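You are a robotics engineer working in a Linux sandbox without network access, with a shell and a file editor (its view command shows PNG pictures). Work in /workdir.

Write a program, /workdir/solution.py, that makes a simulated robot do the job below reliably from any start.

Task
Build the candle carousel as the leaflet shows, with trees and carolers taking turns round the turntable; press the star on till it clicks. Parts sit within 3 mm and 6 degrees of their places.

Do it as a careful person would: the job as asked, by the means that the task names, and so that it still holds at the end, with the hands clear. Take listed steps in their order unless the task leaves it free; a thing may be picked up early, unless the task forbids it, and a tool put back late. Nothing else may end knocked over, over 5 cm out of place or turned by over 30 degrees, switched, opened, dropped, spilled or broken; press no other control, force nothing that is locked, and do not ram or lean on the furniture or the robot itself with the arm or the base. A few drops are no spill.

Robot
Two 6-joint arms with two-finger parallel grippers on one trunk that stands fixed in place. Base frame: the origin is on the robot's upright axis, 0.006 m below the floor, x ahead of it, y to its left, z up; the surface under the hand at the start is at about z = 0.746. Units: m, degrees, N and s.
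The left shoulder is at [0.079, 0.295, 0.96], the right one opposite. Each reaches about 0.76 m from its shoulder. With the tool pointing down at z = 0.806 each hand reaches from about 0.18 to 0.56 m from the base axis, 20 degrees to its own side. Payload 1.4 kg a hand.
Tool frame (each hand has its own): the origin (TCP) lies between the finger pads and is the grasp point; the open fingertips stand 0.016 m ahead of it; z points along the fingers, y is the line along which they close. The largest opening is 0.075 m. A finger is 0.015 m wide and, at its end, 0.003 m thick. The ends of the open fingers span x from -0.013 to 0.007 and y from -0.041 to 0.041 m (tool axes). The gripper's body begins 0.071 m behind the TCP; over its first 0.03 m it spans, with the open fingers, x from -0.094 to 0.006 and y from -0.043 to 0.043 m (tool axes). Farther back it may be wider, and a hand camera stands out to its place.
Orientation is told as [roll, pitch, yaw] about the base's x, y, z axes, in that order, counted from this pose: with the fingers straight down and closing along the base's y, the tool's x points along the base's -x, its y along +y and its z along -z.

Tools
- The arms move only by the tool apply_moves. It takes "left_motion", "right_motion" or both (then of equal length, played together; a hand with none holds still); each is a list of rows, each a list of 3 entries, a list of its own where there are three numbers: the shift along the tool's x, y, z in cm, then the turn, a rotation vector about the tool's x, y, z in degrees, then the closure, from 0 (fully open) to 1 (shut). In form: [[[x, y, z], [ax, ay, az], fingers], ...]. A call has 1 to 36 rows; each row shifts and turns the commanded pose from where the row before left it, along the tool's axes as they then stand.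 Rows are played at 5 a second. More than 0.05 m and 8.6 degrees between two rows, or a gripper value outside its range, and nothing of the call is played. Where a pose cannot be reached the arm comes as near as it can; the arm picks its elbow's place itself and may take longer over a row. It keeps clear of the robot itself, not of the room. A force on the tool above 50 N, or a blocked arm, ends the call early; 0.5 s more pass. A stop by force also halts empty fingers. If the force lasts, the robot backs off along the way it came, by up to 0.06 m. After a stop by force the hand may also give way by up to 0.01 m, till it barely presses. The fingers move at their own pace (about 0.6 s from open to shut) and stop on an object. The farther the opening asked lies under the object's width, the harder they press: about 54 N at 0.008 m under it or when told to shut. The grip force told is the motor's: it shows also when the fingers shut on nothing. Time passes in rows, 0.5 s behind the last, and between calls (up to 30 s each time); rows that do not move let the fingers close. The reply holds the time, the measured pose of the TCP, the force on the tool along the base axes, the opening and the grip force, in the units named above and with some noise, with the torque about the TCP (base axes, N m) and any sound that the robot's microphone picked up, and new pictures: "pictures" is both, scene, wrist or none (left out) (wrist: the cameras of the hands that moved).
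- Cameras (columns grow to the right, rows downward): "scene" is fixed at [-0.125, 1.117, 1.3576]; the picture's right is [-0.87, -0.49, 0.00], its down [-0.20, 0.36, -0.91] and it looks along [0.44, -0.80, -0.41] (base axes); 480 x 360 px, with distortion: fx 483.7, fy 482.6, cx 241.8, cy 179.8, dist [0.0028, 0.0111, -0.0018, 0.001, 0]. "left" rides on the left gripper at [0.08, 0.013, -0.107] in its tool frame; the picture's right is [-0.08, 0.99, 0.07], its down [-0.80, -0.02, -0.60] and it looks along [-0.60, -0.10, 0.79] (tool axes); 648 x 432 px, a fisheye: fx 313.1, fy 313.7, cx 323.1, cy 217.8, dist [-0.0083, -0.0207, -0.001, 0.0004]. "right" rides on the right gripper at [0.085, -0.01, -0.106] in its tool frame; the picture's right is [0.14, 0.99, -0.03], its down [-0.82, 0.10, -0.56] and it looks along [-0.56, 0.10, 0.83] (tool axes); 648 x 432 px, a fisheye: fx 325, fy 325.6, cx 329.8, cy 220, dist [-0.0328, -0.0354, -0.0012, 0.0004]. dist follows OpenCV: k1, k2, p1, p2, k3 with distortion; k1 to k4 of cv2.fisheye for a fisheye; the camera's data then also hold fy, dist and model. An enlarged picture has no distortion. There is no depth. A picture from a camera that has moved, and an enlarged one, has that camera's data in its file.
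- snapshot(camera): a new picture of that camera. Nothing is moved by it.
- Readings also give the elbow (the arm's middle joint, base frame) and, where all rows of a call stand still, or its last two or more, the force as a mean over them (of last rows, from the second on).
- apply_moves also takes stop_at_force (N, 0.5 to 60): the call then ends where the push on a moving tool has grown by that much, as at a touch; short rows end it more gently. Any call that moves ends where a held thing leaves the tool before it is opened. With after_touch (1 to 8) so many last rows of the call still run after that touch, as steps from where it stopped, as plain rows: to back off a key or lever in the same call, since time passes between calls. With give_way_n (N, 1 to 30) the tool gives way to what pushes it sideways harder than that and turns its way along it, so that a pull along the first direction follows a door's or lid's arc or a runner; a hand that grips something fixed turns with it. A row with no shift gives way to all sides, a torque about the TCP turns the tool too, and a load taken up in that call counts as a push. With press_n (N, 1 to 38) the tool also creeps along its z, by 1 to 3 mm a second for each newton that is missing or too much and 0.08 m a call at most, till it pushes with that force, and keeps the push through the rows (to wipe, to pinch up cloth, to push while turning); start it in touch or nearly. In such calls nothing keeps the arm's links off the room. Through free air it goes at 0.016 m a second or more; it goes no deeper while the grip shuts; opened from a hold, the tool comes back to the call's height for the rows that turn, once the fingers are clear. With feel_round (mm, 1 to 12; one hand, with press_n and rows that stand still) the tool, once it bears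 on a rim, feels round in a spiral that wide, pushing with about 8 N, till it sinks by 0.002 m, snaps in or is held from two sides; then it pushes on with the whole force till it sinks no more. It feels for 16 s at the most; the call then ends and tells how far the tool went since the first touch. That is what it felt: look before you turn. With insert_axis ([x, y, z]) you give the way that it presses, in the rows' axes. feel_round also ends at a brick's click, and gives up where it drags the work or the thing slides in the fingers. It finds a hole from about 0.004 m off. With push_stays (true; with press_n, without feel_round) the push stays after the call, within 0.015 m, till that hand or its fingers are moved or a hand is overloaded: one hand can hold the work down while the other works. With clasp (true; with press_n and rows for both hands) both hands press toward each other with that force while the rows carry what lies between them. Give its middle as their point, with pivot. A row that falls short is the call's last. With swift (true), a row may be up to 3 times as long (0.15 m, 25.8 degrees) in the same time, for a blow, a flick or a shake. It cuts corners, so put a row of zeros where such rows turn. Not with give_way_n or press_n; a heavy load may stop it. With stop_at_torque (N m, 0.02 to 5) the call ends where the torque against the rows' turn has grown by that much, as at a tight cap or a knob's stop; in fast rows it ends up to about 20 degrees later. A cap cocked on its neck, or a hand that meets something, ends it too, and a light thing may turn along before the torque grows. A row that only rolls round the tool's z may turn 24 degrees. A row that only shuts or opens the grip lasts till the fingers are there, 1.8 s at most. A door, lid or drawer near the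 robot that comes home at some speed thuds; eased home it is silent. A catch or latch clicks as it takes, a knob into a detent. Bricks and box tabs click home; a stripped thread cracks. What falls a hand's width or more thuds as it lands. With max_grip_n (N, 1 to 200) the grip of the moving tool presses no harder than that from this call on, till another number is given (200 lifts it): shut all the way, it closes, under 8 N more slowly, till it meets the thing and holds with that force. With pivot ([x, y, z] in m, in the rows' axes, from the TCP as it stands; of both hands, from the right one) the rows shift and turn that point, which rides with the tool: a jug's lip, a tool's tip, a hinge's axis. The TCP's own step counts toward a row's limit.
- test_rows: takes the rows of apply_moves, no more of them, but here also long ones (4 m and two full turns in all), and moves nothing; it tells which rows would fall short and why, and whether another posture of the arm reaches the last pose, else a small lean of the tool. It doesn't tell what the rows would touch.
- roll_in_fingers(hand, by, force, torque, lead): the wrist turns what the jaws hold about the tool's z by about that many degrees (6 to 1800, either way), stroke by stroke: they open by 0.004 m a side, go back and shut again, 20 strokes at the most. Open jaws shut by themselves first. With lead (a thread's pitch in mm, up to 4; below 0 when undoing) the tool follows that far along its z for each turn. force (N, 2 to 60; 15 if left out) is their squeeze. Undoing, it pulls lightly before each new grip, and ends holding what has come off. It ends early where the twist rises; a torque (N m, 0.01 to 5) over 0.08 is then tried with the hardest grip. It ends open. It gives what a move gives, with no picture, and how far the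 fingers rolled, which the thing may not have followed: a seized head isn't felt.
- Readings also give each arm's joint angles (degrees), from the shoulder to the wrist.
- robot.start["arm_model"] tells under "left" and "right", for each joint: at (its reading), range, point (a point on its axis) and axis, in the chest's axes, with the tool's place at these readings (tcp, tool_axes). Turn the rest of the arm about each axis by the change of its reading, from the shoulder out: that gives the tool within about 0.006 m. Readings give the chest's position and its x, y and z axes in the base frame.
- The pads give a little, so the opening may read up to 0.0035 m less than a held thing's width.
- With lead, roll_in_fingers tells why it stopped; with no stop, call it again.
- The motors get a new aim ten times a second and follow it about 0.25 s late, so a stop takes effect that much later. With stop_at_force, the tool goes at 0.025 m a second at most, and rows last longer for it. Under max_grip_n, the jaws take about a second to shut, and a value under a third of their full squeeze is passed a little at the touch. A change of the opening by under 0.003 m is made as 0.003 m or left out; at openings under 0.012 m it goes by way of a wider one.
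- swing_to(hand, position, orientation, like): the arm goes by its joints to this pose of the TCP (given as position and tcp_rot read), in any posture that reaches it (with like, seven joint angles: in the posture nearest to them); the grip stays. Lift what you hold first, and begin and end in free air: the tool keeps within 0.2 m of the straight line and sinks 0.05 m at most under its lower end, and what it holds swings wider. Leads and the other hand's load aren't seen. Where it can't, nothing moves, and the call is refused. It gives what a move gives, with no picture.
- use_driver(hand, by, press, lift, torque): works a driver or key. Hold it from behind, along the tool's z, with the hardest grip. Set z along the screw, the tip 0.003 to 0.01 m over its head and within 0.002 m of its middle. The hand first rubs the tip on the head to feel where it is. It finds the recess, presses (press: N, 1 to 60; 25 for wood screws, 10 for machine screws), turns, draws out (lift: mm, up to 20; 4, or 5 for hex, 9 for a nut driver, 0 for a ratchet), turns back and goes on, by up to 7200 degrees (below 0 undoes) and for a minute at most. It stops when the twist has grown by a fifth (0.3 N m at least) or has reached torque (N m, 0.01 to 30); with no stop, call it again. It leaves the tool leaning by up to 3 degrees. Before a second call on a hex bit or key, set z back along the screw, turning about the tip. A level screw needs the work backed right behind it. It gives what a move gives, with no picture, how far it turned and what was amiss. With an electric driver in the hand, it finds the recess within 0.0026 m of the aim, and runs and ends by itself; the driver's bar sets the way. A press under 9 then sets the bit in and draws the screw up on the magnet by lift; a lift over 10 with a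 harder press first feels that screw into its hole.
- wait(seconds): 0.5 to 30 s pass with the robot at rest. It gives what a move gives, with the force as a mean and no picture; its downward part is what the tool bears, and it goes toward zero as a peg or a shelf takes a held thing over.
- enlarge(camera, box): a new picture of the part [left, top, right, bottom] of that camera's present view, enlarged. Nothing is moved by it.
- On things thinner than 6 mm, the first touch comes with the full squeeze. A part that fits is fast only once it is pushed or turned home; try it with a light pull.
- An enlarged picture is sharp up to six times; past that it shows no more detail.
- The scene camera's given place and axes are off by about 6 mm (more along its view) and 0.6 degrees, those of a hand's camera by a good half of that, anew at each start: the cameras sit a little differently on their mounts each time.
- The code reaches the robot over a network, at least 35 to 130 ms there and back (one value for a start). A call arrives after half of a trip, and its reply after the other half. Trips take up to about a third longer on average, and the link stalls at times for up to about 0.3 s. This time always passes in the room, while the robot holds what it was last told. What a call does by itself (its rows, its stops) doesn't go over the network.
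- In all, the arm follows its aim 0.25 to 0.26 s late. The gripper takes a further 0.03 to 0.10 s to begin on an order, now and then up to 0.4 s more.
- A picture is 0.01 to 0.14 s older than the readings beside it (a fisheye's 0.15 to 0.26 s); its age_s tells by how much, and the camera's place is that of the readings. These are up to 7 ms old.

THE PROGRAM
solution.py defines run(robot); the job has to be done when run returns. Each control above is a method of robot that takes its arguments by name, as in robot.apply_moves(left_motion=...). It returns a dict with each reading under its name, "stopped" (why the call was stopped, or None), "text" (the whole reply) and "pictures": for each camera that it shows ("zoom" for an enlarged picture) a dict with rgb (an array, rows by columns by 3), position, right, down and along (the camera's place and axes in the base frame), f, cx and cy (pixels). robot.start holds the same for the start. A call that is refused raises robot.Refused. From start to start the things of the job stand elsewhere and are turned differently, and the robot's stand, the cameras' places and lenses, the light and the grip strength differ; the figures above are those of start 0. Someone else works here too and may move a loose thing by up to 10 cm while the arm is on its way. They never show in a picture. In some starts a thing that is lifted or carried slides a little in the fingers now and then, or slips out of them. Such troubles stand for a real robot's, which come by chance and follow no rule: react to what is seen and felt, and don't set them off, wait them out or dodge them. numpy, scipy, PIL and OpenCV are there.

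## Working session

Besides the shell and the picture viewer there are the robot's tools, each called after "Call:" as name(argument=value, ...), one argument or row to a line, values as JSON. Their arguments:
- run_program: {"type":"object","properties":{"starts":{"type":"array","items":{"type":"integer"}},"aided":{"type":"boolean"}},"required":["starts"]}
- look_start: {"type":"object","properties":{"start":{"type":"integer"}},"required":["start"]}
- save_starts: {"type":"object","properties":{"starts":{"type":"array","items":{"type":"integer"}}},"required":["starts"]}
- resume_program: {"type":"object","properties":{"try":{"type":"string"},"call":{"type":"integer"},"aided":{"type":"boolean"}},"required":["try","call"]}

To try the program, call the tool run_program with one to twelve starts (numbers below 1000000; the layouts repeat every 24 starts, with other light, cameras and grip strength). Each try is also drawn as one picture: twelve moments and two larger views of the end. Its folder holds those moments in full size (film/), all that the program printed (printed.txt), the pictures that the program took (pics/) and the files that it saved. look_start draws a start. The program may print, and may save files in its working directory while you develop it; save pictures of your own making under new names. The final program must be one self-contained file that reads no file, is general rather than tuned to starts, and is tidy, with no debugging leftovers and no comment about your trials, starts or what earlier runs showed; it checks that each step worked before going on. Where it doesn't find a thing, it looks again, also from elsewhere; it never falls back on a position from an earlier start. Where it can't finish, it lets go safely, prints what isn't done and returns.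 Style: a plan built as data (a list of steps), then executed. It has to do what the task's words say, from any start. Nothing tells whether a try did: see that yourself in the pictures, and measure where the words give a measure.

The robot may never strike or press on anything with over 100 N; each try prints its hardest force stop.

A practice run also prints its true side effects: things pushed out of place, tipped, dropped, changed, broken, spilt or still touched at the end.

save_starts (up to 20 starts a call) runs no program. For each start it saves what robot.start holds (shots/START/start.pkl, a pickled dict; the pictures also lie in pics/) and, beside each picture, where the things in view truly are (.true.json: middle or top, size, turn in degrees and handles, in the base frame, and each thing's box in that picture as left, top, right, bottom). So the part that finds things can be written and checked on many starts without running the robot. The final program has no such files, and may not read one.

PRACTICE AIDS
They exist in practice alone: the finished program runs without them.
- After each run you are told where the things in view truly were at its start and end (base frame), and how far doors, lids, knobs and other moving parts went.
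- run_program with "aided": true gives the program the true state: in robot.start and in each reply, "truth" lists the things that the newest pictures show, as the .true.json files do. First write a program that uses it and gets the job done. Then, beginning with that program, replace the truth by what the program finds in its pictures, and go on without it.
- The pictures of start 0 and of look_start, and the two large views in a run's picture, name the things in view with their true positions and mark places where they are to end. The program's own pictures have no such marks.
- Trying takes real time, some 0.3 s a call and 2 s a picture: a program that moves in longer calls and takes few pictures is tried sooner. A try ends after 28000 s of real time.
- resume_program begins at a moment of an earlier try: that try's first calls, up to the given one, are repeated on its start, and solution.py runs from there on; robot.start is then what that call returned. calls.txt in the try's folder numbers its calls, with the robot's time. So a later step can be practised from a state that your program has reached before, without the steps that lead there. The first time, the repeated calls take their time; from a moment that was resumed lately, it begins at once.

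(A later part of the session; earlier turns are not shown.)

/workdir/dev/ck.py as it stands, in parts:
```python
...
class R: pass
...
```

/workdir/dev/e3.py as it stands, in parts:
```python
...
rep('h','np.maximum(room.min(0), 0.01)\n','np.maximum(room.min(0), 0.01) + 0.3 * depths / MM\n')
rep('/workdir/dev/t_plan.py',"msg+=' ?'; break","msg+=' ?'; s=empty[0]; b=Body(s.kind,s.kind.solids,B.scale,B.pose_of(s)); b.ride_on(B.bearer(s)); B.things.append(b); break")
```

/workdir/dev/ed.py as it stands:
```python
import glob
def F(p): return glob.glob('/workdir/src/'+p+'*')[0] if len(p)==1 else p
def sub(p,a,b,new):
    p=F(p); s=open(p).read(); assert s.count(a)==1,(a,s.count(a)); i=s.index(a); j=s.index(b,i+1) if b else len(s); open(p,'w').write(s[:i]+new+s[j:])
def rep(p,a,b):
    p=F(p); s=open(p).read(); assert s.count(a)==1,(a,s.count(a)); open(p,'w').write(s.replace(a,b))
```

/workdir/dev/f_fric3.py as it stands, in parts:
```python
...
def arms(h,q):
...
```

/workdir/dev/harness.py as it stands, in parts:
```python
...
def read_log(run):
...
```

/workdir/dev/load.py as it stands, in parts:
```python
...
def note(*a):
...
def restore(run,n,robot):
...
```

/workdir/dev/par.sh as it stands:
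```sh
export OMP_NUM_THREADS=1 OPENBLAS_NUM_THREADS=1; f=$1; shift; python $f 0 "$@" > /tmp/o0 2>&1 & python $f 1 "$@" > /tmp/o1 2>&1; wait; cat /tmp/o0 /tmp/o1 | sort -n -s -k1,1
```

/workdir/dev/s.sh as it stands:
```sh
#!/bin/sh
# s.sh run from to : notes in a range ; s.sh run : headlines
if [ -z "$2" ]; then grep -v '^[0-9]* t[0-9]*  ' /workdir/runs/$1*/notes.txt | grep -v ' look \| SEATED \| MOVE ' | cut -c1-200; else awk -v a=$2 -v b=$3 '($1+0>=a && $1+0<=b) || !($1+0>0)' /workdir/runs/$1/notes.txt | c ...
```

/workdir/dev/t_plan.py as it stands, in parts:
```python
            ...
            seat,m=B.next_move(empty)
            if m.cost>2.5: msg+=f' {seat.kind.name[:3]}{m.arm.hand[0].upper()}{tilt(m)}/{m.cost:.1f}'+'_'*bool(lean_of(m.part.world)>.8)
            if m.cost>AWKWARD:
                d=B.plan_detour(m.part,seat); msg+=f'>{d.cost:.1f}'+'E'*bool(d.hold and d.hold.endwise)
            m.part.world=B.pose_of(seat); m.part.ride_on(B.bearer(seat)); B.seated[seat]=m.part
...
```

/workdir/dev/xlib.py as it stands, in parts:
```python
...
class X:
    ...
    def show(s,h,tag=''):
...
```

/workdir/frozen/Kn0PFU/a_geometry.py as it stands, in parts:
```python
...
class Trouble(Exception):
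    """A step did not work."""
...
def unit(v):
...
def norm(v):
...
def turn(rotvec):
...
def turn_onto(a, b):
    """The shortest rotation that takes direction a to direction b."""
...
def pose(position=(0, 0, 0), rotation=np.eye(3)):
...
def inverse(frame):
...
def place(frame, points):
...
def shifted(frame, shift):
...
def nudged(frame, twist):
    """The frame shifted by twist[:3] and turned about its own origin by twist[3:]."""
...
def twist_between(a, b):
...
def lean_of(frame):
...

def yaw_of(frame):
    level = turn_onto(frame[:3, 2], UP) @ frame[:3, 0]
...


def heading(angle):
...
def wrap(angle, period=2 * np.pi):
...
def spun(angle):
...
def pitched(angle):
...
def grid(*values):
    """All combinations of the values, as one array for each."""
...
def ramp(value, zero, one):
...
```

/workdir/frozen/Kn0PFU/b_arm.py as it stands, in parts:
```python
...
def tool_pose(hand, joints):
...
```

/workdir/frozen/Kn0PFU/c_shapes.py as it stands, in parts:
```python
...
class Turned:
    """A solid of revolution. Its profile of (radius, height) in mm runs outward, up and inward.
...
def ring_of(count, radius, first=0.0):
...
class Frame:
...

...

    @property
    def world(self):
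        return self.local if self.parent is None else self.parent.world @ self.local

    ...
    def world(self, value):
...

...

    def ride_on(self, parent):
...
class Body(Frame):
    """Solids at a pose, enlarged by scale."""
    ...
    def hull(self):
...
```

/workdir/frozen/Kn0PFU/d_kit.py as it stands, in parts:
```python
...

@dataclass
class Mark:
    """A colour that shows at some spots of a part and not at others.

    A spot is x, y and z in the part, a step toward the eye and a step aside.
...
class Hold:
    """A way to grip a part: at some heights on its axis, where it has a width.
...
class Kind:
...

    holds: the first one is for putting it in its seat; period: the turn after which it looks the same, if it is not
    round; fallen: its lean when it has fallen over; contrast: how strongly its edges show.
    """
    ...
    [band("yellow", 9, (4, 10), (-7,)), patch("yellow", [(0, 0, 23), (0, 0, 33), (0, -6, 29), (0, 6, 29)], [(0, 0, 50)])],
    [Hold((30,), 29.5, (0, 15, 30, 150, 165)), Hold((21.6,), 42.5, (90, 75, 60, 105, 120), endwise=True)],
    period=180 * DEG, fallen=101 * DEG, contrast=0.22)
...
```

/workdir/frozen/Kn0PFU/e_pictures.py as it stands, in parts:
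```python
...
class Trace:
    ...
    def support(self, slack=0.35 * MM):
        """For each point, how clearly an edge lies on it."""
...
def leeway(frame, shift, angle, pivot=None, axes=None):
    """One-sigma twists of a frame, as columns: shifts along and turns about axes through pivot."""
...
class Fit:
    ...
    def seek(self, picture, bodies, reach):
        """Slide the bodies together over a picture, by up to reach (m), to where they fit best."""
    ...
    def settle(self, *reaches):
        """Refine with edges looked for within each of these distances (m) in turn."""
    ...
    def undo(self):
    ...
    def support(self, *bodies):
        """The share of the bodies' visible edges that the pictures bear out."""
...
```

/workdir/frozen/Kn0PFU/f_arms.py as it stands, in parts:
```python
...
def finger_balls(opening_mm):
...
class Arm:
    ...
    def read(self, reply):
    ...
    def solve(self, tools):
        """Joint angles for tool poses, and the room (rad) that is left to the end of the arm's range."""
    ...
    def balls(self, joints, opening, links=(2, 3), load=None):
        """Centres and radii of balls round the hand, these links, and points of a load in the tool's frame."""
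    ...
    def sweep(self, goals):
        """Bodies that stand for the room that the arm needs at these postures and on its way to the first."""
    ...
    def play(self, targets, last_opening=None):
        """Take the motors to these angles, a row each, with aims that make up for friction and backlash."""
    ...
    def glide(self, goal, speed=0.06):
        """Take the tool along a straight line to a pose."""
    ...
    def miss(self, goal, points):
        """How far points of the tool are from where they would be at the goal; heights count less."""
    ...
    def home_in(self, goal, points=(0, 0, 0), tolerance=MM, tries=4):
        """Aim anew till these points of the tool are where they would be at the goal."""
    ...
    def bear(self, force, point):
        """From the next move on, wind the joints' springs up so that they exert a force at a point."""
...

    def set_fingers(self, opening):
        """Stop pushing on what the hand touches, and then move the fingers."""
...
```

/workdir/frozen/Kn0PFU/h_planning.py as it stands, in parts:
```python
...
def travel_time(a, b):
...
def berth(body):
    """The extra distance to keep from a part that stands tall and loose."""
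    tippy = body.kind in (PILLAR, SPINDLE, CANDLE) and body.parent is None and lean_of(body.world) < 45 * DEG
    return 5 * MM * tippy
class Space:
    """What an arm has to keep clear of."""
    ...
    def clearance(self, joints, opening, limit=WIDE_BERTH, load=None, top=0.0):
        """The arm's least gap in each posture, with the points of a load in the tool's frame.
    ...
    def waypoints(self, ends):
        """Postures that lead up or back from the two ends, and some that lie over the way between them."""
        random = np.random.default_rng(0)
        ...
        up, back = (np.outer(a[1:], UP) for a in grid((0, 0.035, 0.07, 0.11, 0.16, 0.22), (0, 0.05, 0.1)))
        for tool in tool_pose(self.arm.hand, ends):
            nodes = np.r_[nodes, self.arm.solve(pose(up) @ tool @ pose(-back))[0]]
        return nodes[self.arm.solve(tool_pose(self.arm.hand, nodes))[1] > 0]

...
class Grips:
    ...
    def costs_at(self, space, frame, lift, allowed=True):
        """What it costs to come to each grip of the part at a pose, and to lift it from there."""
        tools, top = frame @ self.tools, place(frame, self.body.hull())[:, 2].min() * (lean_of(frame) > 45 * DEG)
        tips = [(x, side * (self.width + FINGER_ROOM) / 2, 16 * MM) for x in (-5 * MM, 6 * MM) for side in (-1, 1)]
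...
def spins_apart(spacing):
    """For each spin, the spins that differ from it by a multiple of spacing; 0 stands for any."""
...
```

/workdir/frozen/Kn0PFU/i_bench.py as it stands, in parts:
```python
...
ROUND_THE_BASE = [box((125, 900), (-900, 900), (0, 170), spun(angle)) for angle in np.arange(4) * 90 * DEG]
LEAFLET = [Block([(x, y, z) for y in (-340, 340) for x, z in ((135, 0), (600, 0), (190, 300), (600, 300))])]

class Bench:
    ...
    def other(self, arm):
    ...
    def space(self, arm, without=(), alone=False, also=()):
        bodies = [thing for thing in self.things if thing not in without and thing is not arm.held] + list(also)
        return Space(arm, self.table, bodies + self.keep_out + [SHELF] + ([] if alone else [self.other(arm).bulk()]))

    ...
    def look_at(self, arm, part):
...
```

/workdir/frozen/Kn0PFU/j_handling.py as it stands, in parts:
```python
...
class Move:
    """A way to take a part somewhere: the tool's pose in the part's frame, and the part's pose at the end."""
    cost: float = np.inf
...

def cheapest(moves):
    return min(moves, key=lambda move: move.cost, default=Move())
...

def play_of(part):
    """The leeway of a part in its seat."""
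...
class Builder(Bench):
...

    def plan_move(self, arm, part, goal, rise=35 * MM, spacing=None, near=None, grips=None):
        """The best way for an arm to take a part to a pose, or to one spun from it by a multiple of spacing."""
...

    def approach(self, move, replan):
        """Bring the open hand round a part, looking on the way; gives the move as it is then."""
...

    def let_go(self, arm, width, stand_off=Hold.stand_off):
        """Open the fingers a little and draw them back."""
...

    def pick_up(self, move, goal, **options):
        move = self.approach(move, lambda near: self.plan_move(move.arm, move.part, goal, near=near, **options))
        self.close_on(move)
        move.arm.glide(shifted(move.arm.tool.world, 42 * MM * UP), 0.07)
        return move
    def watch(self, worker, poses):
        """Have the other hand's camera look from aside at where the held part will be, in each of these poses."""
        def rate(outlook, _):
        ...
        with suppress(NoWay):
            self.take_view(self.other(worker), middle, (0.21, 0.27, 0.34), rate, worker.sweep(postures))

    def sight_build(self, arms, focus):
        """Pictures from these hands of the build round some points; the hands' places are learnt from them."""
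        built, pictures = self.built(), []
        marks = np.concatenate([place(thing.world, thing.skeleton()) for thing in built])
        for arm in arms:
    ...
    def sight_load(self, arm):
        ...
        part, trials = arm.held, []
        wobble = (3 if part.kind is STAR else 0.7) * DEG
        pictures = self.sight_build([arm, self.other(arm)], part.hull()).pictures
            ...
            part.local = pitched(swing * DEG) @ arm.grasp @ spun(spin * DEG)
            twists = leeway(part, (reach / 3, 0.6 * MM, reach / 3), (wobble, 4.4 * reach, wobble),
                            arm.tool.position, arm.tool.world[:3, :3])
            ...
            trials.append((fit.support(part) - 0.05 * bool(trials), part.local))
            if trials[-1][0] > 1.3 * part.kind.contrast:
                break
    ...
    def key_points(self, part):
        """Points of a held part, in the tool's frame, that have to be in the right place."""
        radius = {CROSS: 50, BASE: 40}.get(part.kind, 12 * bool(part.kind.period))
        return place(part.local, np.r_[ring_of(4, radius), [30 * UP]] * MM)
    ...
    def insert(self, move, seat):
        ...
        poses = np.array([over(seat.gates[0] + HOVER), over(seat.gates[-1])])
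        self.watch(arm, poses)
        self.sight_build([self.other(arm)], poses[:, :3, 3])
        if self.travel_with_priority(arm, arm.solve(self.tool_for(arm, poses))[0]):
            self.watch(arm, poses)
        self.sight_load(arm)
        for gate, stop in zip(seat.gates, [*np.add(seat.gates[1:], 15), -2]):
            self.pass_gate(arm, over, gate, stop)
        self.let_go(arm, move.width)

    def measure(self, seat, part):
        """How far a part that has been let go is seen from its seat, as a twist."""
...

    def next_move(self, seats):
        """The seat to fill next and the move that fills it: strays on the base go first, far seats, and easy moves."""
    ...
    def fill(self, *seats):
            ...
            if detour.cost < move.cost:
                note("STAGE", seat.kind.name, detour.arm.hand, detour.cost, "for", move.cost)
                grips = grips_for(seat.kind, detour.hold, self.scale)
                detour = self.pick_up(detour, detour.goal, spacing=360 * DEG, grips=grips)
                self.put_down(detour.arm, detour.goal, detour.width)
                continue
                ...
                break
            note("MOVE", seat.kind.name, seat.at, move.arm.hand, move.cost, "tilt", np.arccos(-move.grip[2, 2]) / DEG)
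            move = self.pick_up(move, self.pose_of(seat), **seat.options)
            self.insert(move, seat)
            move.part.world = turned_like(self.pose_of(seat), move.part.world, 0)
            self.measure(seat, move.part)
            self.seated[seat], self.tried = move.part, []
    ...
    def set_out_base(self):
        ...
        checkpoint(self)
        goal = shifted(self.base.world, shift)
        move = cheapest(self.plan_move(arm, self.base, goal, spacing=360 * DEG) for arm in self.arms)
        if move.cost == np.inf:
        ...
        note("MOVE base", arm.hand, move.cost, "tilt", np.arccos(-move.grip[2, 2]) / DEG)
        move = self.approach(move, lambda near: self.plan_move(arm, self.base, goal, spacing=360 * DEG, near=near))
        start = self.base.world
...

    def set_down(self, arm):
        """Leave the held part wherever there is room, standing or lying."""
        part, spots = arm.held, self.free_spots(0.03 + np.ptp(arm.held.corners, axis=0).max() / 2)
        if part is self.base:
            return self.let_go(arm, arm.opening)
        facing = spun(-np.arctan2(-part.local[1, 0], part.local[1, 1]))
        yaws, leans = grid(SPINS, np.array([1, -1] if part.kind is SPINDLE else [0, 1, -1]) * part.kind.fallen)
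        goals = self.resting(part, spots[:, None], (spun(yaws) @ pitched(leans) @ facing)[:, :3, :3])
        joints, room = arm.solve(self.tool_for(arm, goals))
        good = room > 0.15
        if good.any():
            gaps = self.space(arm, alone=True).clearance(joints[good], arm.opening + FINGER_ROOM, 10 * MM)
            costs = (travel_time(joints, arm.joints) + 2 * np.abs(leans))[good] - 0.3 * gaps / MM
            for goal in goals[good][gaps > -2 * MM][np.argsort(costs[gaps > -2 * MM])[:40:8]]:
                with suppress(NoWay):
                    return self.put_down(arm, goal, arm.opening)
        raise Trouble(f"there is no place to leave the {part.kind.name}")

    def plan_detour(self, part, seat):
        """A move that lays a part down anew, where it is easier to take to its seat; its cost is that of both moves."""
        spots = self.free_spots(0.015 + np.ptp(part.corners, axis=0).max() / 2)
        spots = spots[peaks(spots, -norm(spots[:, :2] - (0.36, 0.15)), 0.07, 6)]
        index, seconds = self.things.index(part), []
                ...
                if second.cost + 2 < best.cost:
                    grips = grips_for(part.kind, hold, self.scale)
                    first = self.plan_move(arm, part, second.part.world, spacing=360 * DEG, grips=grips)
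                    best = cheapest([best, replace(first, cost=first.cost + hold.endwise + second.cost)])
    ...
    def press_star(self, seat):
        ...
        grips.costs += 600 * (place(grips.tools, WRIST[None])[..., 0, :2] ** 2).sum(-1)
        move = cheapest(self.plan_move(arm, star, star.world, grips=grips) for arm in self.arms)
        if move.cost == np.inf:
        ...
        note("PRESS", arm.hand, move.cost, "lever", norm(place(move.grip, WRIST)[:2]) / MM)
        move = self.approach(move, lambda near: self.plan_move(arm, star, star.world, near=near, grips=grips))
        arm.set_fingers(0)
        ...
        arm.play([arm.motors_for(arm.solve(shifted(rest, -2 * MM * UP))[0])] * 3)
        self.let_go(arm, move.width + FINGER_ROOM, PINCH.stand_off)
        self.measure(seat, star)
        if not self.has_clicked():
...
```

```bash
cd /workdir; sh dev/s.sh 022_start30 464 560 140 | grep -v '  build\|near'; cd dev; ls ../runs/022_start30/ck_5*; cat > t7.py <<'E'
from ck import *
import glob
n=max(int(f.split('_')[-1][:-4]) for f in glob.glob('/workdir/runs/022_start30/ck_*') if int(f.split('_')[-1][:-4])<543)
B=restore('022_start30',n,R()); L=read_log('022_start30'); a=B.arms[1]; fan=[t for t in B.things if t.kind is FAN][0]
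for i in range(540,565):
    if L[i][0]=='apply_moves' and 'right_motion' in L[i][1]:
        a.read(L[i][2]); c,r=a.balls(a.joints,a.opening); l=fan.own(c)/MM; 
        low=np.where(norm(l[:,:2])<90+r/MM*.5,l[:,2]-r/MM,999); k=low.argmin()
        print(i,a.force,'lowest over disc',low[k].round(),l[k].round(),(place(inverse(a.tool.world),c[k])/MM).round(),'tool',(fan.own(a.tool.position)/MM).round(1))
E
python t7.py
```

```text
464 t644 SEATED fan [-1.4 0.6 -0.2 -0.6 -0.2 -0.2] 0.77 at [0.0 0.8 176.6]
464 t644 STAGE star left 8.85 for inf
467 t653 look star tool [0.4 1.5 -0.5 0.2 -0.1 0.2] part [0.9 0.6 -0.6 0.2 -2.5 -0.0] 0.70
469 t656  approach [1.4 -0.2 2.0 -0.0 -0.4 -0.0] [-0.3 -0.1 0.5 0.0 -0.1 -0.0] room -2.63
470 t658  approach [0.1 -0.0 -1.2 0.0 0.1 -0.1] [0.1 -0.0 -1.2 0.0 0.1 -0.1] room -2.63
474 t662  approach [0.7 -0.3 -4.3 -0.1 0.3 -0.1] [-1.2 -0.2 -4.0 -0.1 0.5 -0.1] room -2.63
475 t664  closed 41.80 of 41.74
477 t669 TROUBLE put the star on the fan : there is no room for the left arm
479 t672  bring [-0.2 -0.1 -0.8 -0.0 0.1 0.1] [-0.2 -0.1 -0.8 -0.0 0.1 0.1] [0.4 -0.2 0.1]
480 t674  bring [-0.8 -0.9 -9.5 -0.3 0.3 0.1] [-0.8 -0.9 -9.5 -0.3 0.3 0.1] [-5.3 0.2 13.7]
492 t691 INSPECT ((turntable 0.74 False) (caroler 0.61 False) (tree 0.53 False) (tree 0.49 False) (caroler 0.64 False) (pillar 0.78 False) (
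509 t725 stock 8 () 0
509 t725 BASE [420.7 70.8 731.0] [0.0 0.0 0.0]
509 t725 STAGE star left 6.72 for inf
512 t734 look star tool [0.6 2.4 0.2 0.0 0.4 0.2] part [0.4 0.1 0.6 0.1 -3.2 -0.7] 0.78
513 t736  approach [-0.3 0.0 0.5 -0.1 -0.2 0.1] [-0.3 0.0 0.5 -0.1 -0.2 0.1] room -4.11
514 t738  approach [-0.4 0.1 -0.1 0.0 0.2 -0.1] [-0.4 0.1 -0.1 0.0 0.2 -0.1] room -4.11
518 t742  approach [0.2 0.2 -5.8 -0.0 -0.0 -0.1] [0.4 0.2 -5.8 -0.0 -0.0 -0.1] room -4.11
519 t743  closed 28.20 of 28.97
523 t757  bring [-1.0 -1.4 0.9 0.1 -0.0 -0.0] [-1.0 -1.4 0.9 0.1 -0.0 -0.0] [0.5 -0.6 0.4]
524 t759  bring [-0.0 -0.2 -5.5 -0.1 -0.0 -0.0] [-0.0 -0.2 -5.5 -0.1 -0.0 -0.0] [-0.5 1.2 3.5]
526 t762 MOVE star [0.0 0.0 33.0] right 3.44 tilt 80.00
530 t769 look star tool [-0.6 -1.0 -1.0 -0.0 -0.7 -0.4] part [0.7 0.6 -5.5 -3.4 -4.2 -0.7] 0.74
531 t772  approach [0.4 -0.6 0.2 0.0 -0.0 -0.1] [0.4 -0.6 0.2 0.0 -0.0 -0.1] room 22.21
532 t774  approach [0.7 0.4 -0.4 -0.1 0.1 -0.0] [0.7 0.4 -0.4 -0.1 0.1 -0.0] room 22.21
536 t779  approach [2.1 1.2 -7.6 0.3 -0.6 -0.1] [2.2 1.2 -7.4 0.5 -0.8 -0.1] room 22.21
537 t780  closed 28.20 of 28.97
544 t794   load (0.59) [-0.4 3.0 0.3 2.0 1.2 5.6]
545 t797  bring [-0.5 -0.3 -0.7 0.1 -0.1 0.1] [-0.5 -0.3 -0.7 0.1 -0.1 0.1] [-0.4 0.6 1.0]
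547 t797   load (0.38) [2.6 -0.1 -3.7 1.2 -0.3 0.4]
547 t797  lined up [4.8 -0.8 2.0 -0.2 0.2 1.2]
549 t800  bring [-0.5 -0.5 2.2 0.1 -0.0 0.1] [0.1 0.3 1.5 0.3 -0.1 -0.0] [-0.2 0.0 -0.2]
551 t800   load (0.50) [-2.7 -0.2 2.8 3.3 0.8 -0.4]
551 t800  lined up [-1.4 -1.6 -0.7 1.1 -0.6 3.1]
552 t803  bring [-0.4 -0.6 0.8 0.2 -0.0 -0.0] [-0.4 -0.6 0.8 0.2 -0.0 -0.0] [0.7 0.4 -0.6]
554 t803   load (0.53) [-0.0 0.2 0.9 2.5 0.8 0.5]
554 t803  lined up [-1.3 -0.0 0.6 -0.0 -0.7 2.7]
555 t806  bring [-0.5 0.4 -0.1 0.0 0.0 0.3] [-0.5 0.4 -0.1 0.0 0.0 0.3] [0.5 1.0 0.3]
557 t806   load (0.49) [-0.8 0.3 1.5 2.6 0.7 0.8]
557 t806  lined up [-1.6 -0.7 -0.5 -0.8 -0.5 3.0]
560 t809   load (0.48) [0.4 0.0 -0.7 3.0 1.8 0.2]
560 t809  home 0.00 [-0.8 0.2 -11.6 -2.4 -0.3 2.9]
../runs/022_start30/ck_509.pkl
../runs/022_start30/ck_526.pkl
../runs/022_start30/ck_59.pkl
542 [ 0.  -1.   1.7] lowest over disc 81.0 [-62.  76.  98.] [ -4.  11. -80.] tool [-14.6   9.4  90. ]
545 [-0.4  0.6  1. ] lowest over disc 63.0 [-40.  77.  76.] [ -2.  29. -62.] tool [-14.8  11.5  73.7]
548 [-0.4  0.7 -0.4] lowest over disc 63.0 [-64.  73.  80.] [ -4.  11. -80.] tool [-11.6   9.1  73.5]
549 [-0.2  0.  -0.2] lowest over disc 63.0 [-65.  73.  80.] [ -4.  11. -80.] tool [-12.3   9.3  74.2]
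552 [ 0.7  0.4 -0.6] lowest over disc 61.0 [-71.  69.  78.] [ -4.  11. -80.] tool [-14.9   8.3  72.2]
555 [0.5 1.  0.3] lowest over disc 61.0 [-49.  71.  74.] [ -2.  29. -62.] tool [-16.7   8.8  72.6]
558 [-0.2 -0.4  2.5] lowest over disc 56.0 [-52.  69.  69.] [ -2.  29. -62.] tool [-16.3   8.8  69.9]
561 [-0.4  0.9  0.5] lowest over disc 57.0 [-56.  68.  70.] [ -2.  29. -62.] tool [-17.5   9.4  70.8]
562 [0.9 0.3 2. ] lowest over disc 56.0 [-55.  68.  69.] [ -2.  29. -62.] tool [-16.7   9.6  70.2]
```

```bash
cd /workdir; for r in 018_start2 019_start0 019_start1 020_start3 020_start5 022_start44 022_start2; do echo "== $r"; awk '/MOVE star|STAGE star/{p=1} p' runs/$r/notes.txt | grep 'MOVE\|STAGE\|closed\|load\|home\|SEATED\|TROUBLE' | cut -c1-110 | head -16; done
```

```text
== 018_start2
816 t1270 STAGE star 8.74 3.92
823 t1287  closed 15.30 of 17.02
829 t1301 MOVE star [0.0 0.0 32.0] left 5.36 tilt 88.00
836 t1309  closed 15.30 of 17.02
844 t1324   load (0.52) [-4.0 0.5 -6.2 -2.9 0.8 -0.2]
847 t1327   load (0.59) [0.1 0.1 0.1 -0.3 0.1 -0.2]
850 t1330   load (0.61) [0.1 0.0 -0.1 -0.2 -0.1 0.1]
850 t1330  home 0.00 [0.1 -1.1 -4.2 0.9 1.5 -0.1]
854 t1334   load (0.57) [-0.1 -0.1 0.0 0.3 0.1 0.0]
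857 t1336   load (0.60) [0.1 0.2 -0.1 -0.2 0.1 0.0]
860 t1340   load (0.61) [0.1 -0.1 -0.0 0.4 -0.1 0.1]
860 t1340  home 1.50 [0.1 -1.2 -4.2 0.7 1.8 0.2]
864 t1344   load (0.60) [-0.0 0.1 0.0 -0.1 0.0 -0.1]
867 t1346   load (0.59) [-0.0 0.0 -0.1 0.0 0.2 0.1]
870 t1351   load (0.63) [0.1 -0.0 -0.0 -0.1 -0.2 -0.1]
870 t1351  home 2.50 [0.1 -1.1 -4.1 1.0 1.2 0.3]
== 019_start0
464 t648 MOVE star [0.0 0.0 34.0] left 3.44 tilt 80.00
471 t660  closed 25.00 of 19.03
473 t664 TROUBLE the fingers missed the star
500 t713 MOVE star [0.0 0.0 34.0] left 5.06 tilt 88.00
507 t725  closed 22.50 of 19.03
513 t738   load (0.33) [1.0 1.1 -3.1 6.3 -0.7 0.8]
518 t744   load (0.32) [-0.2 -0.1 0.8 0.5 -0.9 0.1]
521 t746   load (0.33) [0.1 -0.0 -0.1 0.3 0.2 0.0]
524 t749   load (0.36) [-0.1 -0.0 0.2 0.2 -0.3 -0.1]
524 t749  home 0.00 [0.6 0.1 -7.8 1.5 1.5 0.3]
531 t756   load (0.32) [-0.1 -0.1 0.1 0.8 0.6 0.0]
534 t758   load (0.36) [0.0 -0.0 -0.0 -0.0 -0.6 -0.2]
537 t762   load (0.37) [0.2 -0.2 -0.1 0.5 0.5 -0.2]
537 t762  home 1.50 [1.8 -2.5 -7.4 0.8 1.0 0.6]
541 t766   load (0.36) [-0.2 0.0 0.2 0.4 -0.1 0.3]
545 t769   load (0.38) [-0.1 0.0 0.0 -0.1 -0.2 0.2]
== 019_start1
504 t744 MOVE star [0.0 0.0 34.0] left 5.87 tilt 80.00
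514 t759  closed 22.40 of 17.02
516 t763 TROUBLE the fingers missed the star
547 t818 MOVE star [0.0 0.0 34.0] left 5.29 tilt 80.00
557 t833  closed 20.10 of 17.02
564 t848   load (0.48) [2.0 -0.9 -4.5 0.2 1.1 -0.2]
567 t850   load (0.51) [0.3 -0.1 0.1 -0.2 -0.2 -0.0]
570 t853   load (0.54) [0.1 0.1 -0.0 0.3 0.5 0.1]
570 t853  home 0.00 [0.5 0.1 0.8 -0.2 0.1 0.3]
574 t858 SEATED star [-0.6 0.4 -0.8 1.1 -0.4 0.1] 0.47 at [-2.7 1.0 210.1]
597 t892 SEATED star [0.1 0.2 -2.0 -0.2 -0.7 -0.9] 0.58 at [-1.4 1.5 208.9]
== 020_start3
== 020_start5
476 t677 MOVE star [0.0 0.0 33.0] left 2.70 tilt 16.00
483 t686  closed 26.60 of 24.59
490 t698   load (0.51) [0.2 1.3 -3.5 -2.6 -1.6 -0.7]
493 t700   load (0.54) [0.1 -0.0 0.1 0.2 0.1 0.6]
496 t703   load (0.53) [-0.1 -0.1 0.0 0.1 0.0 -0.1]
496 t703  home 0.00 [-0.0 -0.1 0.1 0.6 0.4 -0.3]
500 t708 SEATED star [-0.2 0.1 0.1 -0.2 0.3 -0.5] 0.53 at [1.7 -0.4 210.1]
513 t724 SEATED star [0.1 0.4 -0.2 1.5 0.8 -0.1] 0.59 at [1.7 -1.0 209.5]
513 t724 TROUBLE press the star on till it clicks : the star did not click
548 t772 SEATED star [0.4 1.7 -2.6 -1.2 0.5 0.3] 0.74 at [3.3 0.0 206.8]
548 t772 TROUBLE press the star on till it clicks : the star did not click
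582 t822 SEATED star [-0.1 -0.7 -1.3 1.4 1.2 -0.0] 0.61 at [3.6 -0.2 208.8]
582 t822 TROUBLE press the star on till it clicks : the star did not click
616 t870 SEATED star [0.3 2.3 -2.9 -0.9 1.0 1.9] 0.74 at [3.3 0.8 206.5]
616 t870 TROUBLE press the star on till it clicks : the star did not click
651 t919 SEATED star [-1.1 -1.4 -1.9 2.3 0.3 -2.2] 0.63 at [-1.1 -0.6 208.3]
== 022_start44
481 t717 STAGE star left 7.10 for inf
488 t733  closed 40.40 of 44.76
494 t746 MOVE star [0.0 0.0 33.0] left 2.64 tilt 80.00
504 t762  closed 30.40 of 31.07
511 t776   load (0.45) [0.2 -2.2 -0.8 0.9 0.7 -3.4]
514 t778   load (0.51) [0.7 0.6 -1.3 -5.2 0.5 -0.4]
517 t781   load (0.47) [-0.0 -1.1 -0.0 6.2 -0.1 -0.1]
520 t784   load (0.53) [0.1 1.1 -0.0 -5.4 -0.1 0.1]
523 t787   load (0.47) [-0.0 -1.0 -0.0 5.5 0.1 -0.0]
526 t792   load (0.63) [-0.2 1.1 0.4 -5.3 -0.7 0.2]
526 t792  home 0.00 [-0.9 -0.4 -0.4 0.4 1.5 -5.0]
530 t796 SEATED star [-0.3 1.1 -0.5 0.9 0.6 4.9] 0.50 at [-1.2 0.1 209.8]
543 t811 SEATED star [0.2 0.3 -1.7 0.5 0.3 1.9] 0.56 at [1.4 -0.5 208.5]
== 022_start2
614 t929 STAGE star left 7.53 for inf
621 t943  closed 26.50 of 27.45
627 t957 MOVE star [0.0 0.0 33.0] left 3.56 tilt 80.00
637 t969  closed 15.60 of 27.45
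639 t972 TROUBLE put the star on the fan : the fingers missed the star
665 t1015 MOVE star [0.0 0.0 33.0] left 5.09 tilt 72.00
675 t1032  closed 26.50 of 27.45
681 t1046   load (0.53) [3.2 -1.8 -4.7 2.7 2.5 -3.4]
684 t1049   load (0.59) [-0.2 -0.1 0.2 -0.2 -0.2 -0.3]
687 t1052   load (0.51) [0.4 -0.1 0.1 0.9 -0.1 0.1]
687 t1052  home 0.00 [0.3 0.1 0.1 0.1 0.2 0.9]
691 t1056 SEATED star [-0.1 -0.0 -0.3 -0.5 -0.2 0.8] 0.52 at [-0.8 -1.1 209.9]
704 t1073 SEATED star [-0.5 0.3 -1.2 -0.3 0.1 -0.4] 0.71 at [-1.9 2.0 208.3]
```

```bash
cd /workdir/dev; cat > e1.py <<'E'
from ed import *
rep('d','''    [Hold((30,), 29.5, (0, 15, 30, 150, 165)), Hold((21.6,), 42.5, (90, 75, 60, 105, 120), endwise=True)],''',
'''    [Hold((30,), 29.5, (0,)), Hold((9,), 22, (0,)), Hold((21.6,), 42.5, (90, 75, 60, 105, 120), endwise=True)],''')
rep('d','''holds: the first one is for putting it in its seat; period: the turn after which it looks the same, if it is not
    round; fallen: its lean when it has fallen over; contrast: how strongly its edges show.''',
'''holds: the first one is the best for putting it in its seat; period: the turn after which it looks the same, if it
    is not round; fallen: its lean when it has fallen over; contrast: how strongly its edges show.''')
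sub('f','    def set_fingers(','','''    def set_fingers(self, opening, push=0.0):
        """Move the fingers while the hand pushes on what it touches with just this force, downward."""
        self.bear(-push * UP, self.tool.position)
        self.play([self.motors - self.play_taken] * 3, opening)
        self.strain = np.zeros(6)
''')
rep('h','''        """Postures that lead up or back from the two ends, and some that lie over the way between them."""''',
'''        """Postures that lead up, back or aside from the two ends, and some that lie over the way between them."""''')
rep('h','''        for tool in tool_pose(self.arm.hand, ends):
            nodes = np.r_[nodes, self.arm.solve(pose(up) @ tool @ pose(-back))[0]]
''','''        aside = np.concatenate([ring_of(6, 0.05, 7 * height) + height * UP for height in (0.03, 0.1, 0.17)])
        for tool in tool_pose(self.arm.hand, ends):
            nodes = np.r_[nodes, self.arm.solve(np.r_[pose(up) @ tool @ pose(-back), shifted(tool, aside)])[0]]
''')
rep('i','''LEAFLET = [''','''FAN_SWEEP = [Turned([(0, 2), (90, 2), (90, 16.5), (0, 16.5)])]
LEAFLET = [''')
rep('i','''        return Space(arm, self.table, bodies + self.keep_out''','''        bodies += [Body(None, FAN_SWEEP, self.scale, fan.world) for fan in bodies if fan.kind is FAN and fan.parent]
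        return Space(arm, self.table, bodies + self.keep_out''')
# levelled grips, choice of holds
rep('j','''def play_of(part):''','''def levelling(part):
    """The spin that makes the y axis of a lying part level."""
    return spun(wrap(np.arctan2(part.world[2, 1], part.world[2, 0]), np.pi) * lies(part.world))


def play_of(part):''')
rep('a','''def yaw_of(frame):''','''def lies(frame):
    return lean_of(frame) > 45 * DEG


def yaw_of(frame):''')
rep('h','body.parent is None and lean_of(body.world) < 45 * DEG','body.parent is None and not lies(body.world)')
rep('h',' * (lean_of(frame) > 45 * DEG)',' * lies(frame)')
sub('j','    def plan_move(','    def approach(','''    def plan_move(self, arm, part, grips, goal, rise=35 * MM, spacing=360 * DEG, near=None):
        """The best way for an arm to take a part to a pose, or to one spun from it by a multiple of spacing."""
        space, alike, level = self.space(arm, [part], alone=True), spins_apart(spacing), levelling(part)
        there = grips.costs_at(space, goal @ level, rise)[:, alike]
        costs, tools = grips.costs + there.min(2), part.world @ level @ grips.tools
        costs = costs + grips.costs_at(space, part.world @ level, 40 * MM, np.isfinite(costs))
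        for hand, tool in self.tried[:None if near is None else -1]:
            costs += 3 * (hand == arm.hand) * ramp(np.abs((tools - tool) * [1, 1, 1, 15]).max((-1, -2)), 0.7, 0)
        if near is not None:
            costs += 1.5 * np.minimum(np.abs((tools - near)[..., :3, :3]).max((-1, -2)), 0.6)
        style, spin = np.unravel_index(costs.argmin(), costs.shape)
        goal = goal @ spun(SPINS[alike[spin, there[style, spin].argmin()]] - SPINS[spin])
        return Move(costs[style, spin], arm, part, grips, goal, rise, spacing, level @ grips.tools[style, spin])

''')
sub('j','''    """A way to take a part somewhere''','def cheapest','''    """A way to take a part to a goal, with what it was planned for; grip is the tool's pose in the part's frame."""
    cost: float = np.inf
    arm: Arm = None
    part: Body = None
    grips: Grips = None
    goal: np.ndarray = None
    rise: float = 0.0
    spacing: float = 0.0
    grip: np.ndarray = None


''')
sub('j','''
    @property
    def options(self):''','''

@dataclass
class Move''','')
sub('j','    def approach(','    def let_go(','''    def approach(self, move):
        """Bring the open hand round a part, looking on the way; gives the move as it is then."""
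        def room(depths):
            """How far the fingers stay from the other things, at these depths behind the grip."""
            balls = finger_balls(round(opening / MM))
            others = Space(arm, 0, [thing for thing in self.things if thing is not part])
            return others.gaps(place(tool @ pose(np.outer(depths, -UP)), balls[:, :3]), balls[:, 3]).min()

        arm, part = move.arm, move.part
        opening, stand_off = move.grips.width + FINGER_ROOM, move.grips.hold.stand_off
        self.tried.append((arm.hand, part.world @ move.grip))
        for _ in range(3):
            tool = part.world @ move.grip
            arm.asked_opening = np.clip(opening + 2 * room([stand_off]) - 12 * MM, opening, WIDEST)
            self.travel_with_priority(arm, arm.solve(np.array([tool @ pose(-stand_off * UP), tool]))[0])
            self.look_at(arm, part)
            move = self.plan_move(arm, part, move.grips, move.goal, move.rise, move.spacing, near=tool)
            if move.cost == np.inf:
                raise Trouble(f"there is no room to grip the {part.kind.name}")
            if norm(twist_between(tool, part.world @ move.grip)[3:]) < 20 * DEG:
                break
        else:
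            raise Trouble(f"no grip on the {part.kind.name} stays good")
        tool = part.world @ move.grip
        arm.asked_opening = opening + np.clip(room(np.arange(0, 50, 8) * MM) - 5 * MM, -3 * MM, 12 * MM)
        for depth, tolerance in ((0.65 * stand_off, 1.5 * MM), (14 * MM, 1.5 * MM), (0, MM)):
            station = tool @ pose(-depth * UP)
            arm.glide(station)
            first = twist_between(arm.tool.world, station)  # dev
            arm.home_in(station, tolerance=tolerance, tries=2)
            note(" approach", first / UNITS, twist_between(arm.tool.world, station) / UNITS, "open", arm.opening / MM)
            if arm.miss(station, (0, 0, 0)) > 5 * MM:
                arm.glide(tool @ pose(-stand_off * UP))
                raise Trouble(f"the hand did not get to the {part.kind.name}")
        return move

    def close_on(self, move):
        """Grip the part; if it is lying, the fingertips rest lightly on the top under it meanwhile."""
        arm, part, hold, width = move.arm, move.part, move.grips.hold, move.grips.width
        was = arm.tool.world  # dev
        arm.set_fingers(max(width - 12 * MM, 0), TOUCH * lies(part.world))
        note(" closed", arm.opening / MM, "of", width / MM, twist_between(was, arm.tool.world) / UNITS, arm.force)
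        if not -7.5 * MM < arm.opening - width < 5 * MM or arm.opening < 1.5 * MM:
            self.let_go(arm, width)
            raise Trouble(f"the fingers missed the {part.kind.name}")
        part.ride_on(arm.tool)
        core = part.local @ pose(hold.heights[0] * MM * self.scale * UP) @ pitched(90 * DEG * hold.endwise)
        arm.held, axis = part, core[:3, 2]
        held_at = place(core, UP * (axis @ -core[:3, 3]))
        squared = pose(held_at * [1, 0, 1], turn_onto(axis, unit(axis * [1, 0, 1])))
        part.local = arm.grasp = squared @ pose(-held_at) @ part.local

''')
sub('j','    def pick_up(','        self.close_on(move)\n        move.arm','''    def pick_up(self, move):
        move = self.approach(move)
''')
rep('j','''at where the held part will be, in each of these poses."""''','''at the held part's coming poses; tells whether it can."""''')
rep('j','''rate, worker.sweep(postures))
''','''rate, worker.sweep(postures))
            return True
        return False
''')
rep('j','''        self.watch(arm, poses)
        self.sight_build([self.other(arm)], poses[:, :3, 3])
        if self.travel_with_priority(arm, arm.solve(self.tool_for(arm, poses))[0]):
''','''        watched = self.watch(arm, poses)
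        self.sight_build([self.other(arm)] * watched, poses[:, :3, 3])
        if self.travel_with_priority(arm, arm.solve(self.tool_for(arm, poses))[0]) or not watched:
''')
rep('j','''        built, pictures = self.built(), []
''','''        for seat, part in self.seated.items():
            ideal = turned_like(self.pose_of(seat), part.world, 0)
            part.world = nudged(part.world, 0.3 * twist_between(part.world, ideal) * (part.kind is not STAR))
        built, pictures = self.built(), []
''')
sub('j','''        wobble = (3 if part.kind is STAR''','''            twists = leeway(part, (reach / 3''','''        wobble, axis = (3 * DEG, heading(0.0)) if part.kind is STAR else (0.7 * DEG, UP)
        pictures = self.sight_build([arm, self.other(arm)], part.hull()).pictures
        if not any(picture.camera.parent is arm.tool for picture in pictures):
            pictures.insert(0, self.picture(arm, part.hull()))
        was = part.local  # dev
        slips = itertools.product((0, -8, 8, -17, 17, -28, 28), (0, -8, 8, -16, 16) if part.kind.period else (0,))
        pivot = part.kind.holds[0].heights[0] * MM * UP
        for (swing, spin), reach in [((0, 0), 6 * MM)] + [(slip, 16 * MM) for slip in sorted(slips, key=norm)[:25]]:
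            part.local = pitched(swing * DEG) @ arm.grasp @ pose(pivot, turn(spin * DEG * axis)) @ pose(-pivot)
''')
rep('j','if trials[-1][0] > 1.3 * part.kind.contrast:','if trials[-1][0] > 0.45 + 0.4 * part.kind.contrast:')
rep('j','radius = {CROSS: 50, BASE: 40}.get','radius = {CROSS: 50, BASE: 40, STAR: 0}.get')
rep('j','''            self.pass_gate(arm, over, gate, stop)
        self.let_go(arm, move.width)''','''            self.pass_gate(arm, over, gate, stop)
        self.let_go(arm, move.grips.width)''')
sub('j','    def measure(','    def next_move(','''    def check_seated(self, seat, part):
        """See that a part that has been let go is in its seat; a fit far from it has to be clearly better to count."""
        part.ride_on(None)
        pictures, trials = self.sight_build(self.arms, part.hull()).pictures, []
        angles = np.array([3, 3, 4 * bool(part.kind.period)]) * DEG
        for shift, sought in ((0.4 * MM, []), (3 * MM, pictures)):
            fit = Fit(pictures, [part], {part: leeway(part, shift, angles)}, self.things)
            for picture in sought:
                fit.seek(picture, [part], 9 * MM)
            fit.settle(3 * MM, 2 * MM, 1.4 * MM, MM, 0.7 * MM)
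            trials.append((fit.support(part) - 0.06 * bool(trials), part.world))
            fit.undo()
        support, part.world = max(trials, key=lambda trial: trial[0])
        off = twist_between(turned_like(self.pose_of(seat), part.world, seat.period), part.world)
        note("SEATED", part.kind.name, off / UNITS, [t[0] for t in trials], "at", self.base.own(part.position) / MM)
        if support < 0.65 * part.kind.contrast:
            raise Trouble(f"the {part.kind.name} is not seen in its place")
        if norm(off[:2]) > 3 * MM or off[2] > 3.5 * MM or norm(off[3:5]) > seat.lean:
            raise Trouble(f"the {part.kind.name} does not sit right")
        part.ride_on(self.bearer(seat))

    def move_to_seat(self, parts, seat):
        moves = []
        for arm, part, (rank, hold) in itertools.product(self.arms, parts, enumerate(seat.kind.holds)):
            if not hold.endwise:
                grips, rise = grips_for(seat.kind, hold, self.scale), (seat.gates[0] + HOVER) * MM
                move = self.plan_move(arm, part, grips, self.pose_of(seat), rise, seat.period)
                moves.append(replace(move, cost=move.cost + 1.5 * rank))
        return cheapest(moves)

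''')
rep('j','''                grips = grips_for(seat.kind, detour.hold, self.scale)
                detour = self.pick_up(detour, detour.goal, spacing=360 * DEG, grips=grips)
                self.put_down(detour.arm, detour.goal, detour.width)''','''                detour = self.pick_up(detour)
                self.put_down(detour.arm, detour.goal @ detour.grip @ detour.part.local, detour.grips.width)''')
rep('j','detour.cost, "for", move.cost)','detour.cost, "for", move.cost, "hold", detour.grips.hold.heights)')
rep('j','''move.arm.hand, move.cost, "tilt", np.arccos(-move.grip[2, 2]) / DEG)
            move = self.pick_up(move, self.pose_of(seat), **seat.options)''','''move.arm.hand, move.cost, "tilt", np.arccos(-move.grip[2, 2]) / DEG, move.grips.hold.heights)
            move = self.pick_up(move)''')
rep('j','self.measure(seat, move.part)','self.check_seated(seat, move.part)')
rep('j','self.measure(seat, star)','self.check_seated(seat, star)')
rep('j','''        goal = shifted(self.base.world, shift)
        move = cheapest(self.plan_move(arm, self.base, goal, spacing=360 * DEG) for arm in self.arms)''','''        goal, grips = shifted(self.base.world, shift), grips_for(BASE, BASE.holds[0], self.scale)
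        move = cheapest(self.plan_move(arm, self.base, grips, goal) for arm in self.arms)''')
rep('j','self.approach(move, lambda near: self.plan_move(arm, self.base, goal, spacing=360 * DEG, near=near))','self.approach(move)')
sub('j','    def set_down(','    def plan_detour(','''    def set_down(self, arm):
        """Leave the held part wherever there is room: standing, else lying, else as near to lying as the hand gets."""
        part = arm.held
        if part is self.base:
            return self.let_go(arm, arm.opening)
        facing = spun(-np.arctan2(-part.local[1, 0], part.local[1, 1]))
        shares = (0, 1, 0.85, 0.7, 0.5, 0.3)[int(part.kind is SPINDLE):] if part.kind.fallen else (0,)
        for share, margin in itertools.product(shares, (0.03, 0.005)):
            spots = self.free_spots(margin + np.ptp(part.corners, axis=0)[:3 if share else 2].max() / 2 + 0.02 * (not share))
            yaws, leans = grid(SPINS, np.unique([share, -share]) * part.kind.fallen)
            goals = self.resting(part, spots[:, None], (spun(yaws) @ pitched(leans) @ facing)[:, :3, :3])
            joints, room = arm.solve(self.tool_for(arm, goals))
            goals, joints = goals[room > 0.15], joints[room > 0.15]
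            if len(goals):
                gaps = self.space(arm, alone=True).clearance(joints, arm.opening + FINGER_ROOM, 10 * MM, top=self.table)
                costs = travel_time(joints, arm.joints) - 0.3 * gaps / MM
                for goal in goals[gaps > 0][np.argsort(costs[gaps > 0])[:24:8]]:
                    with suppress(NoWay):
                        return self.put_down(arm, goal, arm.opening)
        raise Trouble(f"there is no place to leave the {part.kind.name}")

''')
rep('j','''                    grips = grips_for(part.kind, hold, self.scale)
                    first = self.plan_move(arm, part, second.part.world, spacing=360 * DEG, grips=grips)''','''                    first = self.plan_move(arm, part, grips_for(part.kind, hold, self.scale), second.part.world)''')
rep('j','self.plan_move(arm, star, star.world, grips=grips) for','self.plan_move(arm, star, grips, star.world) for')
rep('j','self.approach(move, lambda near: self.plan_move(arm, star, star.world, near=near, grips=grips))','self.approach(move)')
rep('j','self.let_go(arm, move.width + FINGER_ROOM, PINCH.stand_off)','self.let_go(arm, grips.width + FINGER_ROOM, PINCH.stand_off)')
rep('/workdir/dev/t_plan.py',"'E'*bool(d.hold and d.hold.endwise)","('h%d'%d.grips.hold.heights[0] if d.grips else '')")
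rep('/workdir/dev/t_plan.py',"+'_'*bool(lean_of(m.part.world)>.8)","+'_'*bool(lean_of(m.part.world)>.8)+'H'*(m.grips.hold.heights==(9,))")
E
python e1.py; grep -n 'move.width\|move.hold\|\.options' ../src/*.py; time sh par.sh t_plan.py
```

```text
../src/j_handling.py:387:        self.let_go(arm, move.width)
0 carL8/2.9 carL8/2.6 ? staL72/3.2_ 5 s
1 staL88/5.2_H 5 s
2 carL8/5.3 staL176/inf_>5.8h9 10 s
3 ? ? staL176/inf_>5.4h21 9 s
4 treR64/41.0_>4.6h18 ? canR40/2.9 staL176/inf_>5.6h9 18 s
5 ? staL176/inf>1.9h30 9 s
6 carL0/2.9 staL176/inf_>5.9h9 10 s
8 carL16/4.2 ? ? staL176/inf_>5.3h30 7 s
9 canL24/2.8 staL88/3.6_ 5 s
10 staL72/9.0_H>5.9h21 10 s
11 carL8/4.2 staL176/inf_>7.6h9 11 s
12 canL24/2.6 staL88/8.0_H>5.8h9 10 s
13 ? 5 s
14 staL176/inf_>5.3h9 11 s
15 carL40/3.2 staL176/inf_>4.7h9 10 s
16 carL32/2.7 carL48/2.7 staL176/inf>inf 10 s
17 treR8/3.9 carL40/3.0 carL176/inf>22.9h15 staL176/inf_>5.6h9 24 s
18 carL176/inf_>4.5h15 staL176/inf_>5.4h9 19 s
19 staL88/5.5_H 5 s
20 carL56/2.7_ treL176/inf_>5.5h18 staL176/inf_>9.4h21 18 s
21 staR64/29.9_>5.6h9 10 s
22 carL176/inf_>7.3h25 canL24/2.8 staR32/6.9H>inf 21 s
23 treR48/3.4 staL176/inf_>10.7h21 12 s
real	2m11.856s
user	4m7.716s
sys	0m7.748s
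```

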